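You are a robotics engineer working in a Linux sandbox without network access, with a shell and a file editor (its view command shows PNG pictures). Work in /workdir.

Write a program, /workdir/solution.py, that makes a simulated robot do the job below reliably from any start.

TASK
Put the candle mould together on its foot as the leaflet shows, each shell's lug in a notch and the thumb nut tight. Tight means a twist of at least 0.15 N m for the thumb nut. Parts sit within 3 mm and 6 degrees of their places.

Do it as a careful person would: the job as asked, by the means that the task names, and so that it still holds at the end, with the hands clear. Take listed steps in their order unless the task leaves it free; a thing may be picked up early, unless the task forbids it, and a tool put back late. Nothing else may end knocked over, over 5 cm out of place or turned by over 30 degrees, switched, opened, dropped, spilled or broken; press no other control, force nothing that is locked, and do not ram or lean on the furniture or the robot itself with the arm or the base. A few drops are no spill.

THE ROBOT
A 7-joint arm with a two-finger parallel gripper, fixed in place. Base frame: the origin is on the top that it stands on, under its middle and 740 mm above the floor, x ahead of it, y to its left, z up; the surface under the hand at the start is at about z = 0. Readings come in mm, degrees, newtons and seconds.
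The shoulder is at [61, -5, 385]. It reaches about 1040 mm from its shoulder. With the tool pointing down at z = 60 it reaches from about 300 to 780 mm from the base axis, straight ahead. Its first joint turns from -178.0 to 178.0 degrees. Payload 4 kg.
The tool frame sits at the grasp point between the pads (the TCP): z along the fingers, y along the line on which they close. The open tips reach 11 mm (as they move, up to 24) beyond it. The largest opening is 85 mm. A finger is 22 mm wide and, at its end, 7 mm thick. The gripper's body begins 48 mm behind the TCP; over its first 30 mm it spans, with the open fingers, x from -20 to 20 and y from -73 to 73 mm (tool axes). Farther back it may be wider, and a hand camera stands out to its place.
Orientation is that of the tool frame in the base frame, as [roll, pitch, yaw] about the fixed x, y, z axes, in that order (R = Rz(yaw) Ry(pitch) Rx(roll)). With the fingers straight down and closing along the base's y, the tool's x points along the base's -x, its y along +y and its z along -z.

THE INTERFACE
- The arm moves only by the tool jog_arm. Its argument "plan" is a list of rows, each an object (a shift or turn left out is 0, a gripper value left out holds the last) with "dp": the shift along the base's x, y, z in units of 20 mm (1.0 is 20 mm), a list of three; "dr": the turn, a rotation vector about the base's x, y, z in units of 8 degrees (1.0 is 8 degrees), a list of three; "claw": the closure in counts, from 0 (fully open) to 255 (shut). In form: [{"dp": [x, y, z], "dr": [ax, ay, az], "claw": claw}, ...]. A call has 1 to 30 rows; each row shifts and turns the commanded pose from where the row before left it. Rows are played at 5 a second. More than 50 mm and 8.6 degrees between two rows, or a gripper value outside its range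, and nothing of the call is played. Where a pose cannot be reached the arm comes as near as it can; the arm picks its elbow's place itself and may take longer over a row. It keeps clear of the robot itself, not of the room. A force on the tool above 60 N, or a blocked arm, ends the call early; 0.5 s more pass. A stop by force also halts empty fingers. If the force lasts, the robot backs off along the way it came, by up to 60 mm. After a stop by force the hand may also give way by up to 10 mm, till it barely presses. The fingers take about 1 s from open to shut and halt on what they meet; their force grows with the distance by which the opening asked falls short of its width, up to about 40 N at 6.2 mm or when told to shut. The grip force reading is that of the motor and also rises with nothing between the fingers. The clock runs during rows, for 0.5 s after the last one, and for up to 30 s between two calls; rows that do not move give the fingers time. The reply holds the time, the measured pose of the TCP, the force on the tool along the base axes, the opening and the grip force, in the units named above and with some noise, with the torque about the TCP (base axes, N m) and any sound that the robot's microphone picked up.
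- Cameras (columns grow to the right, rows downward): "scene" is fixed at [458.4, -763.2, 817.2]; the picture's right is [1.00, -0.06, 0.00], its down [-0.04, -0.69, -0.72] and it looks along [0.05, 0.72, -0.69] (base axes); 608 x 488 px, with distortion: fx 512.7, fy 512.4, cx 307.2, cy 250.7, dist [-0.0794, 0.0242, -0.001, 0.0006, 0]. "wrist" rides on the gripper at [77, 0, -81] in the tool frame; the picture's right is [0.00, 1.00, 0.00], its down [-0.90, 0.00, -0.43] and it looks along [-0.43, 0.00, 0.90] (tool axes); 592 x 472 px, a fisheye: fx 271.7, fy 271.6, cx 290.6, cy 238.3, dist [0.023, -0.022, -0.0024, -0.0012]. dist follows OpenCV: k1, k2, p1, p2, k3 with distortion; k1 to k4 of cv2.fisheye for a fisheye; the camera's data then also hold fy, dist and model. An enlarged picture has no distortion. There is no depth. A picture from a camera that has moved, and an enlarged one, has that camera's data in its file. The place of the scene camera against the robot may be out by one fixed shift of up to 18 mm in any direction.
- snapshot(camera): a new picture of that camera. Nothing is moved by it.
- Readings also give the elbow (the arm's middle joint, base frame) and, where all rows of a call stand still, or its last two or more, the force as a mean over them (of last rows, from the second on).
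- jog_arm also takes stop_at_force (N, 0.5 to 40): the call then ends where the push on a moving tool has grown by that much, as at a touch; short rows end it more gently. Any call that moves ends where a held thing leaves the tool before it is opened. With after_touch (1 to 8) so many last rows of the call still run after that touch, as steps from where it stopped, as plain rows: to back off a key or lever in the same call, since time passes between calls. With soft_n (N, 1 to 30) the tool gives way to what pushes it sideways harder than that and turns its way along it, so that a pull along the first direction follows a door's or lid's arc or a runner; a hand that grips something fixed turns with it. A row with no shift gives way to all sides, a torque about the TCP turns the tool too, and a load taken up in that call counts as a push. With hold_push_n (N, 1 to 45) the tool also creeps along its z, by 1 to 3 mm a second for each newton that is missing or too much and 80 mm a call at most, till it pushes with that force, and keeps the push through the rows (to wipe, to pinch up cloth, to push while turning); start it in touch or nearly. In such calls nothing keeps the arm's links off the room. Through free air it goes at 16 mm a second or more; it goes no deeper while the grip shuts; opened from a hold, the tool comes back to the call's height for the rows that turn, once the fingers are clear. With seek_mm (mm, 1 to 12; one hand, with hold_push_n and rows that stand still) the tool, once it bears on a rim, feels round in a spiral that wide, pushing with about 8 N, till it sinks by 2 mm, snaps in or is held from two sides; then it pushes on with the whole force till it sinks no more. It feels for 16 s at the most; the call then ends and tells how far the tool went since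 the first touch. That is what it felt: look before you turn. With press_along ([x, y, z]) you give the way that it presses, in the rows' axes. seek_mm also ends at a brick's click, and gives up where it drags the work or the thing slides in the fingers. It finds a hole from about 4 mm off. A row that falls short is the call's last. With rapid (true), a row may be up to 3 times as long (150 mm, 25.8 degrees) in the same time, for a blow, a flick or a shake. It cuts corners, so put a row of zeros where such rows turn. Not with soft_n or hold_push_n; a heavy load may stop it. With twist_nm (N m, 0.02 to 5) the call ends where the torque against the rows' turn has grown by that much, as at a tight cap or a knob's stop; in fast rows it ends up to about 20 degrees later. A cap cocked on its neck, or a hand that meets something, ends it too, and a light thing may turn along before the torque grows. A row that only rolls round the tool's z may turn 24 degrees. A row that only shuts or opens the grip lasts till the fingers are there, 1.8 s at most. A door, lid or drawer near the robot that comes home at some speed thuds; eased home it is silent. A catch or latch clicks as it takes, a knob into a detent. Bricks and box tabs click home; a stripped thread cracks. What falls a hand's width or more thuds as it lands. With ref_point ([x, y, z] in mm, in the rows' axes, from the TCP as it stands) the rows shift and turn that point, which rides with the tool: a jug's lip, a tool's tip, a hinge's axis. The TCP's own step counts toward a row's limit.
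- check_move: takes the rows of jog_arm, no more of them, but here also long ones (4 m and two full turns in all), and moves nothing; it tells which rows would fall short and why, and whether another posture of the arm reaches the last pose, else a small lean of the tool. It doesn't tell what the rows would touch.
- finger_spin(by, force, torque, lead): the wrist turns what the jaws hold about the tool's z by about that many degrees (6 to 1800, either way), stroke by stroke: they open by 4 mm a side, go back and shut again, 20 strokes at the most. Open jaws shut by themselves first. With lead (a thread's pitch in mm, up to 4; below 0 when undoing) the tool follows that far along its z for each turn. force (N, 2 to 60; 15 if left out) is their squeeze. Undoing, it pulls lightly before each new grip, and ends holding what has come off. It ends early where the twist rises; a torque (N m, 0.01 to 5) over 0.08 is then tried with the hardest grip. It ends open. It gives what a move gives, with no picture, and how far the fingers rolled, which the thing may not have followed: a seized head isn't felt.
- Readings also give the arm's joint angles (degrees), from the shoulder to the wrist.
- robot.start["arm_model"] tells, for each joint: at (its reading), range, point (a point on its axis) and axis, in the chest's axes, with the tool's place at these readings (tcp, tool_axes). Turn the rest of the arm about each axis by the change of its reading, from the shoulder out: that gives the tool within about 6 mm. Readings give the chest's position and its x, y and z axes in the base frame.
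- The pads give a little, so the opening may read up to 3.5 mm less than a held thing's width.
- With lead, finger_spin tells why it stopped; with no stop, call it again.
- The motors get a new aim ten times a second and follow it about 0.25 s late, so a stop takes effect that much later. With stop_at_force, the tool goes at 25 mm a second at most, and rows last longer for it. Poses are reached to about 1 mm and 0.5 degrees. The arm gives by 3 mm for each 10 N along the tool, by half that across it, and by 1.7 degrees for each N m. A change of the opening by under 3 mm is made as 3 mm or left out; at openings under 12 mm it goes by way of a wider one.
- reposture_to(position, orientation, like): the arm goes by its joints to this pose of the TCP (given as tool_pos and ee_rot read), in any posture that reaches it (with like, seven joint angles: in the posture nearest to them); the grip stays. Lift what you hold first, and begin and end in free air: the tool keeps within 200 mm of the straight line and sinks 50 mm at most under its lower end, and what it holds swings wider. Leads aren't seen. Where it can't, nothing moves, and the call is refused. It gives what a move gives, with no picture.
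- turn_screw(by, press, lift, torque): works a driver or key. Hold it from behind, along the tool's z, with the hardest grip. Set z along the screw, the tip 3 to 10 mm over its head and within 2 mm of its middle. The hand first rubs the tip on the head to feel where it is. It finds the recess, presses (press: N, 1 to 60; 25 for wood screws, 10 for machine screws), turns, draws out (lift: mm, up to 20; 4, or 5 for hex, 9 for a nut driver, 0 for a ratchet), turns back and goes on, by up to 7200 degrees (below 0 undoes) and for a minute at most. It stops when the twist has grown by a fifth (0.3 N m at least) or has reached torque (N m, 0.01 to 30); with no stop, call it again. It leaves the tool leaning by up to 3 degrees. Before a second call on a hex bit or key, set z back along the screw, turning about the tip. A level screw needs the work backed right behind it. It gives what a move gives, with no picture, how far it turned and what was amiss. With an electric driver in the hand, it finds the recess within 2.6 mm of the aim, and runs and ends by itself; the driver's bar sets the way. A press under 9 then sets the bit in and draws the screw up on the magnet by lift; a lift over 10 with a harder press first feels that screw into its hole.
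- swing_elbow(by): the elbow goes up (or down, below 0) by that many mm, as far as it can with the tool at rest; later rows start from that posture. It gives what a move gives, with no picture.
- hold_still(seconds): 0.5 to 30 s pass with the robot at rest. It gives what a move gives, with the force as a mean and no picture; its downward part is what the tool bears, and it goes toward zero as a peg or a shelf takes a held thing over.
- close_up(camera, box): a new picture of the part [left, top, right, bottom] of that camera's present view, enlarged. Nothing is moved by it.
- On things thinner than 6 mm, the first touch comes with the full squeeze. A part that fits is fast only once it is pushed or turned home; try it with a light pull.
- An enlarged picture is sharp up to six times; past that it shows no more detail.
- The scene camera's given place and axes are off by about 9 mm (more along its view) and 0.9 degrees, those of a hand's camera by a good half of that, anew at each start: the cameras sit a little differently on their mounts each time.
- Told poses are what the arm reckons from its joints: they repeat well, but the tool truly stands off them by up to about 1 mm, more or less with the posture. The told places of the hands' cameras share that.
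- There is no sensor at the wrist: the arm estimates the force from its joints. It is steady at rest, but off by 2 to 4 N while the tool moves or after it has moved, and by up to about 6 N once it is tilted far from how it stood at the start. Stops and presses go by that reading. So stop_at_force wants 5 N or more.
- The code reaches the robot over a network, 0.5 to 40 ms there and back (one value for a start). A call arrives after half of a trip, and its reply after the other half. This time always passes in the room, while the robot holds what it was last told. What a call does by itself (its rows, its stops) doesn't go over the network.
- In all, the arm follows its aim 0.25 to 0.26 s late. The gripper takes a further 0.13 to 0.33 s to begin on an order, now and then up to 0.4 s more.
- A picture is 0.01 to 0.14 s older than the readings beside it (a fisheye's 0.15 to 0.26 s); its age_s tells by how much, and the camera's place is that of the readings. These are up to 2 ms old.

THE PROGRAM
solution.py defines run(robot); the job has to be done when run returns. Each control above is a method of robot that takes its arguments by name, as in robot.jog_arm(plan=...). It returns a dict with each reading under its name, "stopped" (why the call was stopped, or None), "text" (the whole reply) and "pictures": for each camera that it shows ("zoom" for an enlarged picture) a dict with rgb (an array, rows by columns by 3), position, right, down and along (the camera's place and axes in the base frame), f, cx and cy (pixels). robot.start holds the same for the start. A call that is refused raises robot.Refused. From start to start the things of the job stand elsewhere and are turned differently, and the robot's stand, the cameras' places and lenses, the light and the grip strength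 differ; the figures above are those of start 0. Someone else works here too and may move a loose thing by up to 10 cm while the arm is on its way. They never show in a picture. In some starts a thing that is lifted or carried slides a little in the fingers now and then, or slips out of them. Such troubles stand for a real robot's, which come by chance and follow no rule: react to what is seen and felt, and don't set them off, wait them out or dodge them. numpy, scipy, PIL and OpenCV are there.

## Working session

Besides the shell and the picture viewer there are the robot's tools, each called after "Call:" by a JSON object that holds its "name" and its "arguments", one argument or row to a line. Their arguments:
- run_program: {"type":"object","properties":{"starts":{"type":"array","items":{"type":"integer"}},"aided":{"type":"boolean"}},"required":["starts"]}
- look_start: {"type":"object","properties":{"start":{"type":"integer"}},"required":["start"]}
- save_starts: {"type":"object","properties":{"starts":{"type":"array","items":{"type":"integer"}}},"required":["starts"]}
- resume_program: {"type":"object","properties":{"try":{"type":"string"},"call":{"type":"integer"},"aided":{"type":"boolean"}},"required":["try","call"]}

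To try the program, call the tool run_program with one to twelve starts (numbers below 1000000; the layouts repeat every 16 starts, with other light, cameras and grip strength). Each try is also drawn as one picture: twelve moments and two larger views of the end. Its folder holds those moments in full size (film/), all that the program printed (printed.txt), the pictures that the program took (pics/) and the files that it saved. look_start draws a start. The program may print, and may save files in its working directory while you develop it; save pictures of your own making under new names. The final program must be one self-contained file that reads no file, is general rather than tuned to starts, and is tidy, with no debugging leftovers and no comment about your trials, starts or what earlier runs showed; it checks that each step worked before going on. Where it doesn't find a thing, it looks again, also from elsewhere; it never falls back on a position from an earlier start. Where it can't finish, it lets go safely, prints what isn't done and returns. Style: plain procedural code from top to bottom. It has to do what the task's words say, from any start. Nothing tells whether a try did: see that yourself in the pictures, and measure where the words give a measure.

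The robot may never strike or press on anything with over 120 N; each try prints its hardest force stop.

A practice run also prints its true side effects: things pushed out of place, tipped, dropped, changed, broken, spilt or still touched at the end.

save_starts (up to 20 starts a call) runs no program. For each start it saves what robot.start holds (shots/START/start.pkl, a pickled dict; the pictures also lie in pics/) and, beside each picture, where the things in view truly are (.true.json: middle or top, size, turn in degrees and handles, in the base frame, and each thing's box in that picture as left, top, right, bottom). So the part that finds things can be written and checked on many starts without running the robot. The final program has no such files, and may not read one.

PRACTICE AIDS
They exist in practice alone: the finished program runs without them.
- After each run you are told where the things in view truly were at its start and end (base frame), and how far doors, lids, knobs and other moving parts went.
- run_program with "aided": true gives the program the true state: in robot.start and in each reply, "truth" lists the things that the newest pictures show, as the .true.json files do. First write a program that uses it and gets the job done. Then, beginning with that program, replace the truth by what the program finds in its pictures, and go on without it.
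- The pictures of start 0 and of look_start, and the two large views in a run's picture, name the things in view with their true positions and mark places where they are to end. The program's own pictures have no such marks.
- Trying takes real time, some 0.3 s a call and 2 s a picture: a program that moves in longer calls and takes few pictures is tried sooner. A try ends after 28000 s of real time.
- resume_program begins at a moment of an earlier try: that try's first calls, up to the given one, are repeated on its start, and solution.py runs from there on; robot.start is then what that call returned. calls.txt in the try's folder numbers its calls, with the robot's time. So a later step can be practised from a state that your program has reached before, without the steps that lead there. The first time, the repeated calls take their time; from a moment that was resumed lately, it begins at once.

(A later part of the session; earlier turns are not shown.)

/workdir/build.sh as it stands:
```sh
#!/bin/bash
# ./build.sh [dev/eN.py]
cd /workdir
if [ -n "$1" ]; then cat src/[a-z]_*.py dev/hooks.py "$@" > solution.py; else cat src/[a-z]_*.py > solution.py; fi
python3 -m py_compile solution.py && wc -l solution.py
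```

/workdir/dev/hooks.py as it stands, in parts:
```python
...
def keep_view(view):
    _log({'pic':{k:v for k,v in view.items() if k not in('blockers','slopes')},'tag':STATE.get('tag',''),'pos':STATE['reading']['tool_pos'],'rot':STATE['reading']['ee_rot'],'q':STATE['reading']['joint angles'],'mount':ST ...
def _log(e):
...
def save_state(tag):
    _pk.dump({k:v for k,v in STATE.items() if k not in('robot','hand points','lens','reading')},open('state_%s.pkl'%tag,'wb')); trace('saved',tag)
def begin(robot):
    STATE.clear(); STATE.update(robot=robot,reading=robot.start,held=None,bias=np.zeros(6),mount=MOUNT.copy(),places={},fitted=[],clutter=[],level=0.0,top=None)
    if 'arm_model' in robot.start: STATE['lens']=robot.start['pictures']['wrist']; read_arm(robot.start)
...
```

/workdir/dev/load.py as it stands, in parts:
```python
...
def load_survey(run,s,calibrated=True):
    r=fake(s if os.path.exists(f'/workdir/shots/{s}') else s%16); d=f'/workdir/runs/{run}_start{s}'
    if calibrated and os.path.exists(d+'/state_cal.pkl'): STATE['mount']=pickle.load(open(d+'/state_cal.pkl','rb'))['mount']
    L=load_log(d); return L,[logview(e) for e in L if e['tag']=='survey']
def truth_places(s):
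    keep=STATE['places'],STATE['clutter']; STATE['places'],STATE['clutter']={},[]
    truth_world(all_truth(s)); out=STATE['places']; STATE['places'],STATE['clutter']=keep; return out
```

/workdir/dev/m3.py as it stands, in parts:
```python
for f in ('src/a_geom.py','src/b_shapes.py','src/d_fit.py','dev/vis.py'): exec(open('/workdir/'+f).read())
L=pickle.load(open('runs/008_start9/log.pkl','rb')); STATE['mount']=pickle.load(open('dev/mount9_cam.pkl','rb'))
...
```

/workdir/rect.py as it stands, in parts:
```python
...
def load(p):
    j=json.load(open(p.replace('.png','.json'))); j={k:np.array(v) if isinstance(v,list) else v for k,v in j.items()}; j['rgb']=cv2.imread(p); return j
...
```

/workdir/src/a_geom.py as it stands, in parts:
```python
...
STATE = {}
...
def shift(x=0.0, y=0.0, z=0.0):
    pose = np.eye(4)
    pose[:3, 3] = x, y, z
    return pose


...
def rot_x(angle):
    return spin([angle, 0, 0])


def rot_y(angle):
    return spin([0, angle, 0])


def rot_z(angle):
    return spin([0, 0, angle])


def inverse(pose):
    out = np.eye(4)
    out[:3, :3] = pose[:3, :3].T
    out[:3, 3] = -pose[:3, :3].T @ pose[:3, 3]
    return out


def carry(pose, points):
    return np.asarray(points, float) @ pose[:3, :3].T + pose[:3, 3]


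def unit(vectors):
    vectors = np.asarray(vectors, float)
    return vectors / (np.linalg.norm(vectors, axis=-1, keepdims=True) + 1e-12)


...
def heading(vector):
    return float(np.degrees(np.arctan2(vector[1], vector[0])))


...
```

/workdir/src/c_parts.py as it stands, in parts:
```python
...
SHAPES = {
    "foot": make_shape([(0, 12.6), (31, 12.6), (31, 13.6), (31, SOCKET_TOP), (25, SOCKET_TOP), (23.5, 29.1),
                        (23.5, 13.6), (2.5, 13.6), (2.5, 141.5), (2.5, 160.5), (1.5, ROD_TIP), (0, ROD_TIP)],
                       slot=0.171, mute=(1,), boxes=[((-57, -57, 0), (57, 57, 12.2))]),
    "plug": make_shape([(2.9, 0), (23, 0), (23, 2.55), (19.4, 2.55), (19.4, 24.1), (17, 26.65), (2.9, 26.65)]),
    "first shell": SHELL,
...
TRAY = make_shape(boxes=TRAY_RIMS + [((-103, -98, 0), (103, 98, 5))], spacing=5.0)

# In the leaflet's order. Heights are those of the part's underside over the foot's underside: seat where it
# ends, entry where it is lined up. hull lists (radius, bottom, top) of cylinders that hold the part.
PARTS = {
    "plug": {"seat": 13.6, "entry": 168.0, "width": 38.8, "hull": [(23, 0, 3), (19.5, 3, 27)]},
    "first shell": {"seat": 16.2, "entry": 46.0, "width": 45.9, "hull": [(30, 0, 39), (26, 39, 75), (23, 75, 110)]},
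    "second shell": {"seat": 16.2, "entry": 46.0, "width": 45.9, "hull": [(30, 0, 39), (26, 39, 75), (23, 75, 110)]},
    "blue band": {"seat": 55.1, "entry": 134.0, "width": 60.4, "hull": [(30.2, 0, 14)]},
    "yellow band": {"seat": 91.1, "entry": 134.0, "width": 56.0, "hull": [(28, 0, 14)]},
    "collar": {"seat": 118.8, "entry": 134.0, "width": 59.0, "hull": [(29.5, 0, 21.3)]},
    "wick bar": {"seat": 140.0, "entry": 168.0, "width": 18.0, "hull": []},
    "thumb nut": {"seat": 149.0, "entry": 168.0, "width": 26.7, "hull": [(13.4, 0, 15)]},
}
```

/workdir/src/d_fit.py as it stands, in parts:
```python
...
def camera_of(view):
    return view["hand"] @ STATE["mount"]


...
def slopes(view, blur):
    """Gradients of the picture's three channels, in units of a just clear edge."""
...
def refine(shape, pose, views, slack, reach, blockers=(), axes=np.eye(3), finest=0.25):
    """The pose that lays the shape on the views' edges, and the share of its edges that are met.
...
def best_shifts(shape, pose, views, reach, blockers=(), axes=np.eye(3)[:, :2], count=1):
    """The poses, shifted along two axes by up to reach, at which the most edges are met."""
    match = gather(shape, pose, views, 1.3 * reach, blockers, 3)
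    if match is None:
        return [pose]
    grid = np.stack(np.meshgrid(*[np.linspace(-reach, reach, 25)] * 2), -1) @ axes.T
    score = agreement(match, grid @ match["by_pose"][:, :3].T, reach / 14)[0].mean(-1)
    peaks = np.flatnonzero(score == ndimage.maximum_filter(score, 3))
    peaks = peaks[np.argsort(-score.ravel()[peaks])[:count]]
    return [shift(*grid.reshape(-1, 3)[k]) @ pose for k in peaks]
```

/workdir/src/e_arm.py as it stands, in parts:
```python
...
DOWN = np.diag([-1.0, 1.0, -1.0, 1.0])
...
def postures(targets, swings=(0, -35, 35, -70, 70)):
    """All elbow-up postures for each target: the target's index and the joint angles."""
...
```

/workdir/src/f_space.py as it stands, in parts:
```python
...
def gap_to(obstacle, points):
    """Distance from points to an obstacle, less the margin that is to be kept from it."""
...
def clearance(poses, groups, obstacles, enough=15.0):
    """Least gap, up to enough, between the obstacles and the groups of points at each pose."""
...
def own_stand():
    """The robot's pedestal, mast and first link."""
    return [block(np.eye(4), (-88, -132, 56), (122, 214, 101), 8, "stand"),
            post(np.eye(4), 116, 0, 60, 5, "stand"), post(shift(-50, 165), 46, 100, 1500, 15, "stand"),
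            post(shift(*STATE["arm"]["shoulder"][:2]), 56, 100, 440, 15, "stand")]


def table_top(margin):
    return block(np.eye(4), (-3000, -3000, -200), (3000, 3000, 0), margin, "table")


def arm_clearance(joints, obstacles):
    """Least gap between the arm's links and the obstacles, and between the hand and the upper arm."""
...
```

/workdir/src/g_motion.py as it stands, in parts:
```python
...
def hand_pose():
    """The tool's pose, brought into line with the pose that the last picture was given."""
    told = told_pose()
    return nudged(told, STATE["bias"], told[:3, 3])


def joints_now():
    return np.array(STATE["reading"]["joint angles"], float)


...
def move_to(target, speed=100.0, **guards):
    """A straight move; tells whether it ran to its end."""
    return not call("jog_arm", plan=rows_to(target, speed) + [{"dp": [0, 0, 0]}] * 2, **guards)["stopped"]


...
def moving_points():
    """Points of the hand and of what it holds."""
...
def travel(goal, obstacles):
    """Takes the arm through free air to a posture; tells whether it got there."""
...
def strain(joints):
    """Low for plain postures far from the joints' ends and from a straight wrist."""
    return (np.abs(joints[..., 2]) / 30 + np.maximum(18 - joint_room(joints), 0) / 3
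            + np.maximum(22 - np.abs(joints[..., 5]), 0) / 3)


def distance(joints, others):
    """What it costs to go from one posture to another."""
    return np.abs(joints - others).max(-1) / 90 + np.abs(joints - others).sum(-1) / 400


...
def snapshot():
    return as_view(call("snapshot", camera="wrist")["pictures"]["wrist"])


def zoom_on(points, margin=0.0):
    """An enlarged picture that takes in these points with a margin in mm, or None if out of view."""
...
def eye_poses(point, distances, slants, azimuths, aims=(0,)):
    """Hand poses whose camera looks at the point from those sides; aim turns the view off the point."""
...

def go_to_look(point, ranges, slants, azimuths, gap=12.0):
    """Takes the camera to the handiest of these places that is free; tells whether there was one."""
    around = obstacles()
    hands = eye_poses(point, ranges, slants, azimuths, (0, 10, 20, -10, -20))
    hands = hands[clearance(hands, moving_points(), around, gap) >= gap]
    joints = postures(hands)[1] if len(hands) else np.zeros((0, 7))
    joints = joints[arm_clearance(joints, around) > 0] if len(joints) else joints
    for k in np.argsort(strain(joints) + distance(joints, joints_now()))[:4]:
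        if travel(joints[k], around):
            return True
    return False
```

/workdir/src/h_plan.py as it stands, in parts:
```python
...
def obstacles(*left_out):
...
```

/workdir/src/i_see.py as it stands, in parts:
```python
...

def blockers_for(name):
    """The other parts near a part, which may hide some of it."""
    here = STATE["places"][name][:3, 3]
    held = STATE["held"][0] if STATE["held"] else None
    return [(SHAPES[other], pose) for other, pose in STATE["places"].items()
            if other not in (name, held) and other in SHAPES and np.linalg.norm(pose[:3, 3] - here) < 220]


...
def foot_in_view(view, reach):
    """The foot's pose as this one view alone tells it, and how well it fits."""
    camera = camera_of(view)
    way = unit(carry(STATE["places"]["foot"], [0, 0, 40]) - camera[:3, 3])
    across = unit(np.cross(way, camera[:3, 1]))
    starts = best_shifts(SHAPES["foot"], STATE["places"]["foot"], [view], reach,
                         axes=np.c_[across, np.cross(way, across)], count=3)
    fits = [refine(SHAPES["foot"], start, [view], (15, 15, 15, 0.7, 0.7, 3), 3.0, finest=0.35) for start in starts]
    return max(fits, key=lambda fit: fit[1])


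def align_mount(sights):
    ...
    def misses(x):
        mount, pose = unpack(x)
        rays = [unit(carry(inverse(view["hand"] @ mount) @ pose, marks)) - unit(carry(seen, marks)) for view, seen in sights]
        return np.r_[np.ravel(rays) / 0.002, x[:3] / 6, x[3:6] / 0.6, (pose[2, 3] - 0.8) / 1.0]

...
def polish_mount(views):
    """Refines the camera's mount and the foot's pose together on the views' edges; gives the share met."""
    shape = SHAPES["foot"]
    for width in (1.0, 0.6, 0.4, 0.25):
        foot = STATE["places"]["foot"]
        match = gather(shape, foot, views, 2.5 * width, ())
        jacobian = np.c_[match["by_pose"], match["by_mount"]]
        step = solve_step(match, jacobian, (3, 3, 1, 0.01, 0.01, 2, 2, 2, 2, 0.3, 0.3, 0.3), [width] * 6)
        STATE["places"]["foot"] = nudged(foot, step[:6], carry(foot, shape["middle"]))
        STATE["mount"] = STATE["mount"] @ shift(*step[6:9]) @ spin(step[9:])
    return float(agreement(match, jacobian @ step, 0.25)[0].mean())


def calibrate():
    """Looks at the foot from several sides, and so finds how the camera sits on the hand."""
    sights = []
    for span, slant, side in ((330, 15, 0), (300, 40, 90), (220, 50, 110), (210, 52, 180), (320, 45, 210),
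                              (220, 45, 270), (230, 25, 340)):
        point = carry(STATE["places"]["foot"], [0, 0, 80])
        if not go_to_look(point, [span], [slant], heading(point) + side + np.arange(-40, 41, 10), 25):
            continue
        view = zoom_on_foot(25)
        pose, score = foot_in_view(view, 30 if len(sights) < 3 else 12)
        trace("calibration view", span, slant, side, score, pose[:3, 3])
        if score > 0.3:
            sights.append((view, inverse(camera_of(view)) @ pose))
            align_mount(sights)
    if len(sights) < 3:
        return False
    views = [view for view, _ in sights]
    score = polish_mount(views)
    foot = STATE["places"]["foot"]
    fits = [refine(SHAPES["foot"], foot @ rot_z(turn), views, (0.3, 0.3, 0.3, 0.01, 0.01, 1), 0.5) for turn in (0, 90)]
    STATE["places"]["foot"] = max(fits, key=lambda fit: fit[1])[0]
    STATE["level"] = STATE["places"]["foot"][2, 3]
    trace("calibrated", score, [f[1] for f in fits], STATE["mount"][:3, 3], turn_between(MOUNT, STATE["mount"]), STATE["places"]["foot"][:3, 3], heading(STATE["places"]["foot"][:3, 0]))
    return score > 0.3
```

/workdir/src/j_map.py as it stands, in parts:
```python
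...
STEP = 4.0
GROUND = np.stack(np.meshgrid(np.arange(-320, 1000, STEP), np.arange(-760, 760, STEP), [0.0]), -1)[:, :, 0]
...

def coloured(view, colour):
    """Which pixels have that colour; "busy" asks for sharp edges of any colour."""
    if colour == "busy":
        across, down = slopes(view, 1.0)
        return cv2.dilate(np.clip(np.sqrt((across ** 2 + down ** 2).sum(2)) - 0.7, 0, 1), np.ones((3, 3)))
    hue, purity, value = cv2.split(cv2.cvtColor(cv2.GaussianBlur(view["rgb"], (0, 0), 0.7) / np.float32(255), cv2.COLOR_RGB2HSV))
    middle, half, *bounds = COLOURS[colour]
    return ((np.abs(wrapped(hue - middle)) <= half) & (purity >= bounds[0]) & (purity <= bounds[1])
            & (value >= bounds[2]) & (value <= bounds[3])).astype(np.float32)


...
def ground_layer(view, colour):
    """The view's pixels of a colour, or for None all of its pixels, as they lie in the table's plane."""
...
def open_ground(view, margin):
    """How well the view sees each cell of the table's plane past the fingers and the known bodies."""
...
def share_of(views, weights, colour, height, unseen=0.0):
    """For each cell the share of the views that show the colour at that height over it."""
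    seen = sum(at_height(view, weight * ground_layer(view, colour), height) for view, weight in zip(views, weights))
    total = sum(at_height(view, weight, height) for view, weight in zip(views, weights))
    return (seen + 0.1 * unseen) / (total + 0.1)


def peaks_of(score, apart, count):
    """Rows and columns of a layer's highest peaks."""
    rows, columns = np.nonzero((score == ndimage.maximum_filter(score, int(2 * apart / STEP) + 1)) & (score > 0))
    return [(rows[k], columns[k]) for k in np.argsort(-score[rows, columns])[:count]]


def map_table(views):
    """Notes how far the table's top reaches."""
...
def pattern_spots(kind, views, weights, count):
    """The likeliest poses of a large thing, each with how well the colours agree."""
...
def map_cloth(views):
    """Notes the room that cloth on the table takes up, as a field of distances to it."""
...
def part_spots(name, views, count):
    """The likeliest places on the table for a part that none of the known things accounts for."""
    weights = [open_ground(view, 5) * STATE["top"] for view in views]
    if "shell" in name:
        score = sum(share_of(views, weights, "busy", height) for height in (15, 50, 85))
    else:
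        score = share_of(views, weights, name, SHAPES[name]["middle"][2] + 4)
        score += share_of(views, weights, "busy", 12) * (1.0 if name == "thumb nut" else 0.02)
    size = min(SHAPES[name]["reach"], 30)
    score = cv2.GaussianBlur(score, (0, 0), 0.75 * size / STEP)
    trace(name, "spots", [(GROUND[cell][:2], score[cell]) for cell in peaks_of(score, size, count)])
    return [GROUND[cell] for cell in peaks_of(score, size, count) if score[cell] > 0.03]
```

```bash
cd /workdir; python3 - <<'E'
p='src/g_motion.py'; s=open(p).read()
i=s.index('def go_to_look')
s=s[:i].rstrip('\n')+'''


def hindrance(point, eyes, earlier):
    """For each eye, what speaks against it: known things in the way, or the side of an earlier view."""
    marks = point + np.array([[0, 0, 0], [20, 0, 0], [-20, 0, 0], [0, 20, 0], [0, -20, 0]])
    rays = marks + (eyes[:, None] - marks) * np.linspace(0.1, 0.8, 12)[:, None, None, None]
    blocked = np.any([gap_to(body, rays) < -body["margin"] / 3 for body in obstacles() if body["name"] != "unknown"], (0, 1))
    same = [unit(eyes - point) @ unit(camera_of(view)[:3, 3] - point) > 0.85 for view in earlier]
    return 12 * blocked.mean(1) + 8 * np.sum(same, 0)


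def go_to_look(point, ranges, slants, azimuths, gap, earlier=None):
    """Takes the camera to the handiest of these places that is free; tells whether there was one."""
    around = obstacles()
    hands = eye_poses(point, ranges, slants, azimuths, (0, 10, 20, -10, -20))
    hands = hands[clearance(hands, moving_points(), around, gap) >= gap]
    index, joints = postures(hands) if len(hands) else ([], [])
    if not len(index):
        return False
    cost = strain(joints) + distance(joints, joints_now()) + 99 * (arm_clearance(joints, around) < 0)
    if earlier is not None:
        cost += hindrance(point, (hands @ STATE["mount"])[:, :3, 3], earlier)[index]
    return any(travel(joints[k], around) for k in np.argsort(cost)[:5] if cost[k] < 99)


def closer_view(point, size, earlier=()):
    """An enlarged picture of all within that size of a point, from another side than the earlier views."""
    camera = hand_pose() @ STATE["mount"]
    way, local = camera[:3, 3] - point, carry(inverse(camera), point)
    handy = (200 < np.linalg.norm(way) < 380 and unit(way)[2] > 0.75 and local[2] > 0
             and (np.abs(local[:2] / local[2] - [0, -0.15]) < [0.65, 0.55] - size / local[2]).all()
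             and hindrance(point, camera[None, :3, 3], earlier)[0] == 0)
    if handy or go_to_look(point, (270, 330), (15, 28, 42), np.arange(0, 360, 30), 12.0, earlier):
        return zoom_on(point, size)
    return None
'''
open(p,'w').write(s)
p='src/d_fit.py'; s=open(p).read()
s=s.replace('''    """The poses, shifted along two axes by up to reach, at which the most edges are met."""''','''    """The poses, shifted along two axes by up to reach, at which the most edges are met, with their shares."""''')
s=s.replace("        return [pose]\n","        return [(pose, 0.0)]\n")
s=s.replace("    return [shift(*grid.reshape(-1, 3)[k]) @ pose for k in peaks]\n",'''    return [(shift(*grid.reshape(-1, 3)[k]) @ pose, score.flat[k]) for k in peaks]


def best_of(fits):
    return max(fits, key=lambda fit: fit[1])


def best_fit(shape, starts, views, slack, reach, blockers=(), finest=0.3):
    """The best fit that can be had from these poses, which may be off along the table by up to reach."""
    rough = [fit for start in starts for fit in best_shifts(shape, start, views, reach, blockers, count=2)]
    rough.sort(key=lambda fit: -fit[1])
    return best_of(refine(shape, pose, views, slack, 2.0, blockers, finest=finest) for pose, _ in rough[:2 + len(starts) // 5])

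''')
open(p,'w').write(s)
p='src/i_see.py'; s=open(p).read()
s=s.replace('''    fits = [refine(SHAPES["foot"], start, [view], (15, 15, 15, 0.7, 0.7, 3), 3.0, finest=0.35) for start in starts]
    return max(fits, key=lambda fit: fit[1])''','''    return best_of(refine(SHAPES["foot"], start, [view], (15, 15, 15, 0.7, 0.7, 3), 3.0, finest=0.35) for start, _ in starts)''')
s=s.replace("(pose[2, 3] - 0.8) / 1.0]","(pose[2, 3] - 0.3) / 0.4]")
s=s.replace("(3, 3, 1, 0.01, 0.01, 2, 2, 2, 2, 0.3, 0.3, 0.3)","(3, 3, 0.01, 0.01, 0.01, 2, 2, 2, 2, 0.3, 0.3, 0.3)")
s=s.replace('''def blockers_for(name):
    """The other parts near a part, which may hide some of it."""
    here = STATE["places"][name][:3, 3]
''','''def blockers_for(name, here):
    """The other parts near a place, which may hide some of the named one there."""
''')
s=s.replace('''    for span, slant, side in ((330, 15, 0), (300, 40, 90), (220, 50, 110), (210, 52, 180), (320, 45, 210),
                              (220, 45, 270), (230, 25, 340)):''','''    for span, slant, side in ((330, 15, 0), (300, 40, 90), (250, 50, 120), (240, 50, 180), (330, 45, 215),
                              (250, 46, 270), (230, 25, 340)):''')
s=s.replace("np.arange(-40, 41, 10), 25)","np.arange(-40, 41, 10), 20.0)")
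s=s.replace('STATE["places"]["foot"] = max(fits, key=lambda fit: fit[1])[0]','STATE["places"]["foot"] = best_of(fits)[0]')
open(p,'w').write(s)
p='src/c_parts.py'; s=open(p).read()
i=s.index("# In the leaflet's order")
s=s[:i]+'''# In the leaflet's order. Heights are those of the part's underside over the foot's underside: seat where it
# ends, entry where it is lined up. rests lists the angles from upright at which it can lie on the table, and
# hull the (radius, bottom, top) of cylinders that hold it.
HALF_TUBE = {"seat": 16.2, "entry": 46.0, "width": 45.9, "rests": (0, 95.4, -90),
             "hull": [(30, 0, 39), (26, 39, 75), (23, 75, 110)]}
PARTS = {
    "plug": {"seat": 13.6, "entry": 168.0, "width": 38.8, "rests": (0, 180, 99.5), "hull": [(23, 0, 3), (19.5, 3, 27)]},
    "first shell": HALF_TUBE,
    "second shell": HALF_TUBE,
    "blue band": {"seat": 55.1, "entry": 134.0, "width": 60.4, "rests": (0, 90), "hull": [(30.2, 0, 14)]},
    "yellow band": {"seat": 91.1, "entry": 134.0, "width": 56.0, "rests": (0, 90), "hull": [(28, 0, 14)]},
    "collar": {"seat": 118.8, "entry": 134.0, "width": 59.0, "rests": (0, 180, 85.6), "hull": [(29.5, 0, 21.3)]},
    "wick bar": {"seat": 140.0, "entry": 168.0, "width": 18.0, "rests": (0, 90), "hull": []},
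    "thumb nut": {"seat": 149.0, "entry": 168.0, "width": 26.7, "rests": (0, 180, 90, 38.6), "hull": [(13.4, 0, 15)]},
}
'''
open(p,'w').write(s)
E
cat > src/k_find.py <<'E'


# ---------------------------------------------------------------- finding the things

def survey(attempt):
    """Pictures of all the table from high above; each attempt takes them from other places."""
    here = hand_pose()
    move_to(shift(z=max(min(390 - here[2, 3], 200), 0)) @ here, 200)
    around = own_stand() + [table_top(300)] if "leaflet" not in STATE["places"] else obstacles()
    views = []
    bearings = np.linspace(75, -110, 6) + (0, 18, -18)[attempt % 3]
    for bearing in bearings if heading(here[:3, 3]) > -20 else bearings[::-1]:
        over = rot_z(bearing) @ shift((470, 580, 400)[attempt % 3], 0, 390)
        joints = postures(np.array([over @ rot_z(side) @ DOWN @ shift(x=-77) for side in (90, -90)]))[1]
        joints = joints[arm_clearance(joints, around) > 0]
        if len(joints) and travel(joints[np.argmin(strain(joints) + distance(joints, joints_now()))], around):
            views.append(snapshot())
    return views


def find_large(kind, views, least):
    """Poses of the large things of a kind whose colours agree at least that well, the best first."""
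    spots = pattern_spots(kind, views, [open_ground(view, 10) for view in views], 3)
    trace(kind, [(pose[:2, 3], heading(pose[:3, 0]), likeness) for pose, likeness in spots])
    return [shift(z=STATE["level"]) @ pose for pose, likeness in spots if likeness > least]


def measure_tray(name, spot):
    """Notes a tray's pose and the round pegs on it."""
    STATE["places"][name] = spot
    view = closer_view(spot[:3, 3], 150)
    if view is None:
        return
    tray, score = best_fit(TRAY, [spot, spot @ rot_z(90)], [view], (3, 3, 0.1, 0.01, 0.01, 2), 12, finest=0.5)
    trace(name, score, tray[:3, 3], heading(tray[:3, 0]))
    STATE["places"][name] = tray
    for turn in (0, 90, 180, 270):
        peg, score = refine(SHAPES["peg"], tray @ rot_z(turn) @ shift(50, 50, 5), [view], (0.7, 0.7, 0.1, 0.01, 0.01, 0.01), 1.0, finest=0.4)
        trace("  peg", score, peg[:3, 3])
        if score > 0.4:
            STATE["places"][f"peg {turn} of {name}"] = peg


def floor_at(spot):
    """Height of the table or the tray under a spot."""
    trays = [pose for name, pose in STATE["places"].items() if name.startswith("tray")]
    return STATE["level"] + 5 * any((np.abs(carry(inverse(tray), spot)[:2]) < (103, 98)).all() for tray in trays)


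def rest_poses(name, spot, rest):
    """The poses, all round, in which a part lies at that angle with its middle over a spot."""
    shape = SHAPES[name]
    pose = rot_x(rest) if name == "wick bar" else rot_y(rest)
    middle = carry(pose, shape["middle"])
    pose = shift(-middle[0], -middle[1], -carry(pose, shape["edges"][:, :3])[:, 2].min()) @ pose
    round_ = name != "wick bar" and "shell" not in name
    span = 180 if name == "wick bar" or "band" in name else 360
    return np.array([shift(spot[0], spot[1], floor_at(spot)) @ rot_z(turn) @ pose
                     for turn in range(0, 1 if round_ and rest % 180 == 0 else span, 15)])


def inspect(name, spot):
    """Looks closely at a spot; gives the pose of the part there, or None if it is not there."""
    shape, views = SHAPES[name], []
    blockers = blockers_for(name, spot)
    for _ in range(2):
        view = closer_view(np.r_[spot[:2], shape["middle"][2]], shape["reach"] + 20, views)
        if view is None:
            break
        views.append(view)
        fits = [best_fit(shape, rest_poses(name, spot, rest), views, (4, 4, 1.5, 0.3, 0.3, 8), 18, blockers)
                for rest in PARTS[name]["rests"][:1]]
        pose, score = best_of(fits)
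        trace("inspect", name, spot[:2], score, pose[:3, 3], heading(pose[:3, 0]))
    return pose if views and score > 0.4 else None


def find_part(name, views):
    """Notes where a part lies; tells whether it was at any of the places that the views suggest."""
    STATE["places"].pop(name, None)
    for spot in part_spots(name, views, 4):
        STATE["tag"] = name + " %.0f %.0f" % tuple(spot[:2])
        pose = inspect(name, spot)
        if pose is not None:
            STATE["places"][name] = pose
            return True
    return False
E
cat > dev/e6.py <<'E'

def run(robot):
    begin(robot); STATE['tag']='survey'
    views=survey(0); map_table(views)
    for p in find_large('leaflet',views,0.5)[:1]: STATE['places']['leaflet']=p
    STATE['places']['foot']=find_large('foot',views,0.35)[0]
    STATE['tag']='cal'; calibrate(); save_state('cal')
    map_table(views); STATE['places'].pop('leaflet')
    for p in find_large('leaflet',views,0.5)[:1]: STATE['places']['leaflet']=p
    map_cloth(views)
    for k,p in enumerate(find_large('tray',views,0.55)): STATE['tag']='tray'; measure_tray('tray %d'%k,p)
    for n in ('plug','blue band','yellow band','collar','wick bar','first shell','second shell','thumb nut'): trace('FOUND',n,find_part(n,views))
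    save_state('found'); trace('mem',_rs.getrusage(0).ru_maxrss/1000)
E
sed -i "s/if k not in('blockers','slopes')/if k not in('blockers','slopes','layers')/" dev/hooks.py
cat > dev/f3.py <<'E'
exec(open('/workdir/dev/load.py').read())
_tr=trace
for s in map(int,sys.argv[1:]):
    L,V=load_survey('011',s); T=truth_places(s); t=time.time(); print('start',s)
    trace=lambda *a:None
    map_table(V)
    STATE['places'].update(leaflet=T['leaflet'],foot=T['foot'])
    map_cloth(V)
    if STATE['clutter']: c=STATE['clutter'][0]; print(' cloth',(c['field']==0).sum(),c['field'].shape,inverse(c['back'])[:3,3])
    for k,p in enumerate(find_large('tray',V,0.55)): STATE['places']['tray %d'%k]=p
    for n in ('plug','blue band','yellow band','collar','wick bar','first shell','second shell','thumb nut'):
        got=[]; trace=lambda *a: got.append(a[2]); part_spots(n,V,4)
        c=[m for m in T if m==n or ('shell' in n and 'shell' in m)]
        d=[min(np.linalg.norm(carry(T[m],SHAPES[m]['middle'])[:2]-xy) for m in c) for xy,_ in got[0]]
        print('  %-13s'%n,' '.join('%.2f(%3.0f)'%(sc,e) for (xy,sc),e in zip(got[0],d)))
        STATE['places'][n]=T[n]
    print('  %.1fs'%(time.time()-t))
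E
python3 dev/f3.py 0 1 2 3 4 5 > /tmp/a.txt & python3 dev/f3.py 6 7 8 9 10 11 > /tmp/b.txt; wait; paste <(cut -c1-62 /tmp/a.txt | awk '{printf "%-64s\n",$0}') /tmp/b.txt
```

```text
start 0                                                         	start 6
 cloth 19533 (61, 77, 20) [-60. 212.   4.]                      	 cloth 18919 (80, 61, 20) [560. 172.   4.]
  plug          0.39(  4) 0.01(452) 0.01(644) 0.01(217)         	  plug          0.41(  2) 0.02(491) 0.02(345) 0.01(584)
  blue band     0.39(  3) 0.01(194) 0.01(721) 0.01(135)         	  blue band     0.31(  9) 0.02(679) 0.02(866) 0.01(194)
  yellow band   0.29(  3) 0.10(510) 0.01(530) 0.01(138)         	  yellow band   0.27(  3) 0.09(656) 0.02(139) 0.02(688)
  collar        0.37(  6) 0.01(615) 0.01(736) 0.01(577)         	  collar        0.34(  4) 0.02(801) 0.01(609) 0.01(571)
  wick bar      0.27(  1) 0.01(515) 0.01(640) 0.01(479)         	  wick bar      0.21(  2) 0.02(704) 0.01(515) 0.01(473)
  first shell   2.30(  7) 2.10( 21) 1.27(132) 1.26(334)         	  first shell   2.10(  4) 2.08( 17) 1.01( 95) 0.83(505)
  second shell  2.30(  7) 1.38( 56) 1.27(132) 1.26(334)         	  second shell  2.08( 17) 1.00( 95) 0.83(505) 0.80(605)
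  thumb nut     0.97( 94) 0.96( 98) 0.89(  5) 0.77(279)         	  thumb nut     0.79(217) 0.69(  4) 0.68(282) 0.58(202)
  2.4s                                                          	  3.9s
start 1                                                         	start 7
 cloth 14956 (80, 62, 20) [592. 204.   4.]                      	 cloth 18076 (72, 68, 20) [112. 524.   4.]
  plug          0.35(  4) 0.02(572) 0.02(207) 0.02(485)         	  plug          0.37(  4) 0.02(645) 0.01(727) 0.01(311)
  blue band     0.12(  4) 0.02(706) 0.01(425) 0.01(590)         	  blue band     0.28( 11) 0.01(661) 0.01(572) 0.01(260)
  yellow band   0.27(  4) 0.11(497) 0.02(147) 0.02(606)         	  yellow band   0.24(  5) 0.16(576) 0.04(508) 0.02(234)
  collar        0.36(  1) 0.02(720) 0.01(410) 0.01(123)         	  collar        0.39(  4) 0.01(580) 0.01(469) 0.01(307)
  wick bar      0.26(  1) 0.02(805) 0.01(516) 0.01(598)         	  wick bar      0.22(  4) 0.12(475) 0.01(371) 0.01(209)
  first shell   2.19( 35) 1.90( 43) 1.22(102) 1.21(152)         	  first shell   2.12( 31) 1.99( 10) 1.23(254) 1.05(412)
  second shell  2.19( 35) 1.67( 64) 1.22(102) 1.21(152)         	  second shell  1.99( 10) 1.65( 56) 1.23(254) 1.22( 44)
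  thumb nut     0.92(127) 0.86(  6) 0.79( 87) 0.79(263)         	  thumb nut     1.05(178) 0.93(123) 0.80(  7) 0.75(401)
  2.6s                                                          	  2.6s
start 2                                                         	start 8
 cloth 17781 (80, 59, 20) [588. 216.   4.]                      	 cloth 10123 (67, 57, 20) [764. 388.   4.]
  plug          0.36(  5) 0.02(788) 0.01(512) 0.01(693)         	  plug          0.32(  3) 0.02(643) 0.01(549) 0.01(451)
  blue band     0.31(  4) 0.01(303) 0.01(857) 0.01(556)         	  blue band     0.16(  6) 0.01(608) 0.01(573) 0.01(143)
  yellow band   0.24( 10) 0.04(381) 0.03(590) 0.01(187)         	  yellow band   0.27(  4) 0.19(519) 0.12(458) 0.02(204)
  collar        0.34( 10) 0.01(760) 0.01(464) 0.01(162)         	  collar        0.39(  6) 0.01(707) 0.01(671) 0.01(224)
  wick bar      0.26(  7) 0.01(867) 0.01(562) 0.01(768)         	  wick bar      0.25(  1) 0.01(510) 0.01(501) 0.01(377)
  first shell   2.04( 10) 2.02( 13) 1.18( 89) 1.00(173)         	  first shell   1.77( 18) 1.52( 17) 0.81(495) 0.78(604)
  second shell  2.02( 13) 1.18( 89) 1.07( 52) 1.00(173)         	  second shell  1.52( 17) 1.40(102) 1.30( 80) 0.81(495)
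  thumb nut     1.05(232) 0.95(162) 0.75(  2) 0.54(679)         	  thumb nut     0.98(  1) 0.70(168) 0.68( 73) 0.62(145)
  2.3s                                                          	  2.2s
start 3                                                         	start 9
 cloth 13381 (69, 56, 20) [164. 576.   4.]                      	 cloth 19378 (80, 63, 20) [560. 164.   4.]
  plug          0.38(  2) 0.02(663) 0.02(481) 0.02(575)         	  plug          0.37(  6) 0.02(332) 0.02(682) 0.02(179)
  blue band     0.14(  4) 0.02(135) 0.01(514) 0.01(608)         	  blue band     0.22( 11) 0.02(322) 0.02(221) 0.02(459)
  yellow band   0.29(  2) 0.16(611) 0.04(443) 0.02(220)         	  yellow band   0.23(  7) 0.05(742) 0.02(478) 0.02(117)
  collar        0.43(  4) 0.01(574) 0.01(716) 0.01(195)         	  collar        0.37(  2) 0.02(449) 0.02(629) 0.01(124)
  wick bar      0.22(  4) 0.01(386) 0.01(535) 0.01(181)         	  wick bar      0.28(  3) 0.02(855) 0.02(737) 0.02(558)
  first shell   1.87(  4) 1.74( 19) 1.26( 64) 1.25(107)         	  first shell   2.30( 25) 2.22( 16) 1.26(104) 1.21(149)
  second shell  1.74( 19) 1.28( 55) 1.26( 64) 1.25(107)         	  second shell  2.22( 16) 1.73( 47) 1.26(104) 1.21(149)
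  thumb nut     1.02(166) 0.92(  2) 0.83( 70) 0.74(361)         	  thumb nut     0.95(196) 0.81(  5) 0.78(166) 0.77(101)
  2.4s                                                          	  2.2s
start 4                                                         	start 10
 cloth 17503 (81, 60, 20) [588. 212.   4.]                      	 cloth 18283 (81, 62, 20) [556. 168.   4.]
  plug          0.38(  5) 0.02(719) 0.02(722) 0.01(591)         	  plug          0.34(  0) 0.02(756) 0.02(767) 0.01(569)
  blue band     0.10( 10) 0.02(141) 0.02(653) 0.02(154)         	  blue band     0.34(  1) 0.02(629) 0.01(612) 0.01(198)
  yellow band   0.27(  8) 0.09(694) 0.02(164) 0.02(777)         	  yellow band   0.26(  5) 0.08(560) 0.02(200) 0.01(408)
  collar        0.44(  7) 0.02(788) 0.01(725) 0.01(689)         	  collar        0.33(  3) 0.01(594) 0.01(603) 0.01(169)
  wick bar      0.23(  8) 0.02(780) 0.01(703) 0.01(675)         	  wick bar      0.25(  1) 0.01(615) 0.01(642) 0.01(706)
  first shell   2.17( 25) 1.23(126) 1.18(744) 1.04(145)         	  first shell   2.07( 19) 2.01( 19) 0.96(148) 0.89(672)
  second shell  1.81( 34) 1.24( 49) 1.23(126) 1.18(744)         	  second shell  2.01( 18) 0.96(148) 0.89(672) 0.84(659)
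  thumb nut     0.97( 94) 0.92(  2) 0.76(115) 0.55(680)         	  thumb nut     0.80(  4) 0.74(117) 0.66(242) 0.64(199)
  2.1s                                                          	  2.2s
start 5                                                         	start 11
 cloth 14033 (77, 60, 20) [488. 164.   4.]                      	 cloth 19455 (80, 62, 20) [560. 244.   4.]
  plug          0.37(  3) 0.02(774) 0.02(500) 0.02(134)         	  plug          0.38(  3) 0.02(323) 0.02(581) 0.02(394)
  blue band     0.10(  9) 0.02(209) 0.02(764) 0.01(623)         	  blue band     0.15(  5) 0.02(684) 0.01(702) 0.01(136)
  yellow band   0.25(  9) 0.08(311) 0.06(371) 0.04(464)         	  yellow band   0.23(  2) 0.09(494) 0.02(589) 0.02(210)
  collar        0.36(  3) 0.02(853) 0.01(713) 0.01(240)         	  collar        0.38(  4) 0.02(795) 0.01(795) 0.01(201)
  wick bar      0.26(  1) 0.02(680) 0.01(538) 0.01(385)         	  wick bar      0.25(  3) 0.02(624) 0.01(500) 0.01(600)
  first shell   2.26( 15) 2.13( 11) 1.28(160) 1.01(487)         	  first shell   2.24( 35) 1.82( 14) 1.32(175) 1.25(125)
  second shell  2.25( 15) 1.28(160) 1.01(487) 0.91(656)         	  second shell  2.24( 35) 1.32(175) 1.25(125) 1.07(764)
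  thumb nut     1.07(  3) 1.01(119) 0.66(309) 0.61(198)         	  thumb nut     0.98(  4) 0.94( 52) 0.92(116) 0.73(201)
  2.2s                                                          	  2.9s
```

```bash
cd /workdir; cat > dev/f4.py <<'E'
exec(open('/workdir/dev/load.py').read())
ims=[]
for s in map(int,sys.argv[1:]):
    L,V=load_survey('011',s); T=truth_places(s); t=time.time()
    trace=lambda *a:None
    map_table(V)
    STATE['places'].update(leaflet=T['leaflet'],foot=T['foot'])
    map_cloth(V)
    for k,p in enumerate(find_large('tray',V,0.55)): STATE['places']['tray %d'%k]=p
    for n in ('plug','blue band','yellow band','collar','wick bar'): STATE['places'][n]=T[n]
    W=[open_ground(v,5)*STATE['top'] for v in V]
    for v in V: v['layers']['odd']=np.maximum(ground_layer(v,'busy'),1-ground_layer(v,'table')-ground_layer(v,'white'))
    out=[]
    for col in ('busy','odd'):
        for hs,un,mode in (((5,55,105),.4,'sum'),((5,55,105),.4,'prod'),((5,30,55,80,105),.5,'prod')):
            Ls=[share_of(V,W,col,h,un) for h in hs]
            sc=sum(Ls)/len(hs) if mode=='sum' else np.prod([cv2.GaussianBlur(l,(0,0),2) for l in Ls],0)**(2/len(hs))
            sc=cv2.GaussianBlur(sc*STATE['top'],(0,0),4)
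            pk=peaks_of(sc,30,3)
            d=[min(np.linalg.norm(carry(T[m],SHAPES[m]['middle'])[:2]-GROUND[c][:2]) for m in T if 'shell' in m) for c in pk]
            out.append(' '.join('%.2f(%3.0f)'%(sc[c],e) for c,e in zip(pk,d)))
    print(s,' | '.join(out))
E
python3 dev/f4.py 0 1 2 3 4 5 > /tmp/a.txt & python3 dev/f4.py 6 7 8 9 10 11 > /tmp/b.txt; wait; cat /tmp/a.txt /tmp/b.txt
```

```text
0 0.85( 10) 0.80( 19) 0.58(130) | 0.68(  8) 0.61( 19) 0.31(130) | 0.74(  8) 0.64( 21) 0.31(130) | 0.85( 11) 0.84( 16) 0.58(130) | 0.70(  8) 0.68( 19) 0.31(130) | 0.75(  4) 0.70( 16) 0.31(130)
1 0.84( 35) 0.74( 12) 0.73( 52) | 0.68( 35) 0.52( 12) 0.29(100) | 0.70( 41) 0.57( 17) 0.37(538) | 0.89( 30) 0.75( 11) 0.73( 52) | 0.76( 30) 0.53( 12) 0.32(100) | 0.79( 30) 0.59( 12) 0.37(538)
2 0.80(  6) 0.78( 11) 0.52( 88) | 0.60(  6) 0.57( 14) 0.22( 88) | 0.64( 14) 0.63(  6) 0.27(424) | 0.81( 11) 0.80(  6) 0.55( 89) | 0.61( 16) 0.60(  6) 0.25( 84) | 0.69( 14) 0.63(  6) 0.29( 84)
3 0.72(  6) 0.68( 10) 0.57( 65) | 0.48(  5) 0.43( 10) 0.29( 65) | 0.51(  5) 0.48( 10) 0.33(248) | 0.72(  6) 0.70( 10) 0.61( 64) | 0.48(  5) 0.45( 10) 0.33( 64) | 0.51(  5) 0.50( 10) 0.35( 64)
4 0.79( 24) 0.79( 28) 0.52(124) | 0.60( 26) 0.58( 24) 0.24(124) | 0.66( 20) 0.61( 28) 0.28(816) | 0.82( 20) 0.81( 26) 0.59(124) | 0.63( 26) 0.63( 19) 0.29(124) | 0.70( 19) 0.32(126) 0.29(821)
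5 0.85( 19) 0.82( 14) 0.53(477) | 0.69( 19) 0.64( 14) 0.26(681) | 0.72( 19) 0.71( 11) 0.32(678) | 0.87( 15) 0.84( 14) 0.53(477) | 0.72( 15) 0.67( 16) 0.26(681) | 0.75( 16) 0.75( 15) 0.32(678)
6 0.82(  9) 0.82(  9) 0.51(497) | 0.64( 14) 0.63( 12) 0.25(491) | 0.69(  9) 0.66( 12) 0.33(490) | 0.85(  9) 0.83(  9) 0.56( 81) | 0.68( 14) 0.65( 14) 0.25(491) | 0.73(  9) 0.68( 14) 0.33(490)
7 0.82( 35) 0.79( 10) 0.57(192) | 0.64( 35) 0.58( 10) 0.29(125) | 0.66( 35) 0.62( 10) 0.37(204) | 0.84( 35) 0.80( 10) 0.58(188) | 0.66( 35) 0.59( 10) 0.29(125) | 0.68( 35) 0.63( 10) 0.37(196)
8 0.73(  8) 0.72( 70) 0.71(  6) | 0.51(  8) 0.49( 70) 0.46(  6) | 0.54( 14) 0.54(  8) 0.52( 70) | 0.82(  6) 0.71(  6) 0.68( 75) | 0.64(  6) 0.47(  6) 0.42( 75) | 0.70(  3) 0.54( 14) 0.52( 70)
9 0.86( 16) 0.83(  7) 0.59(122) | 0.72( 22) 0.64(  7) 0.31(569) | 0.74( 22) 0.67(  7) 0.41(118) | 0.89( 22) 0.83(  7) 0.59(122) | 0.76( 22) 0.65(  7) 0.31(569) | 0.79( 25) 0.68(  7) 0.41(118)
10 0.83( 18) 0.79( 14) 0.47(673) | 0.65( 18) 0.59( 14) 0.21(677) | 0.67( 18) 0.62( 14) 0.29(523) | 0.83( 18) 0.80( 14) 0.69( 61) | 0.66( 18) 0.59( 14) 0.24(146) | 0.68( 13) 0.63( 14) 0.31(143)
11 0.83( 40) 0.77( 14) 0.56(123) | 0.64( 44) 0.55( 14) 0.27(123) | 0.69( 44) 0.57( 14) 0.33(770) | 0.83( 44) 0.80(  8) 0.58(123) | 0.64( 44) 0.61( 12) 0.28(123) | 0.69( 44) 0.64( 12) 0.33(770)
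```

```bash
cd /workdir; python3 - <<'E'
p='src/j_map.py'; s=open(p).read()
a=s.index('def coloured'); b=s.index('    hue, purity')
s=s[:a]+'''def coloured(view, colour):
    """Which pixels have that colour; "odd" asks for sharp edges and for all that is neither table nor tray."""
    if colour == "odd":
        across, down = slopes(view, 1.0)
        busy = cv2.dilate(np.clip(np.sqrt((across ** 2 + down ** 2).sum(2)) - 0.7, 0, 1), np.ones((3, 3)))
        return np.maximum(busy, 1 - coloured(view, "table") - coloured(view, "white"))
'''+s[b:]
a=s.index('    if "shell" in name:\n        score'); 
s=s[:a]+'''    if "shell" in name:
        score = sum(share_of(views, weights, "odd", height, 0.2) for height in (5, 55, 105))
    else:
        score = share_of(views, weights, name, SHAPES[name]["middle"][2] + 4)
        score += share_of(views, weights, "odd", 12) * (0.5 if name == "thumb nut" else 0.02)
    size = min(SHAPES[name]["reach"], 25)
    score = cv2.GaussianBlur(score * STATE["top"], (0, 0), 0.85 * size / STEP)
    trace(name, "spots", [(GROUND[cell][:2], score[cell]) for cell in peaks_of(score, size, count)])
    return [GROUND[cell] for cell in peaks_of(score, size, count) if score[cell] > 0.03]
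'''
open(p,'w').write(s)
p='src/k_find.py'; s=open(p).read()
a=s.index('def inspect'); b=s.index('def find_part')
s=s[:a]+'''def inspect(name, spot):
    """Looks closely at a spot; gives the pose of the part there, or None if it is not there."""
    shape, views = SHAPES[name], []
    blockers = blockers_for(name, spot)
    for _ in range(2):
        view = closer_view(np.r_[spot[:2], shape["middle"][2]], shape["reach"] + 30, views)
        if view is None:
            break
        views.append(view)
    if not views:
        return None
    tries = [(0, [spot])] + ([(rest, [spot + 26 * rot_z(a)[:3, 0] for a in range(0, 360, 60)]) for rest in (0, 95.4)] if "shell" in name else [])
    for rest, spots in tries:
        pose, score = best_fit(shape, [p for spot in spots for p in rest_poses(name, spot, rest)], views, (4, 4, 1.5, 0.3, 0.3, 8), 18, blockers)
        trace("inspect", name, spot[:2], rest, len(spots), score, pose[:3, 3], heading(pose[:3, 0]))
        if score > 0.36:
            return pose
    return None


'''+s[b:]
open(p,'w').write(s)
p='src/d_fit.py'; s=open(p).read()
s=s.replace("rough[:2 + len(starts) // 5])","rough[:min(2 + len(starts) // 5, 8)])")
open(p,'w').write(s)
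E
./build.sh dev/e6.py
```

```text
1511 solution.py
```

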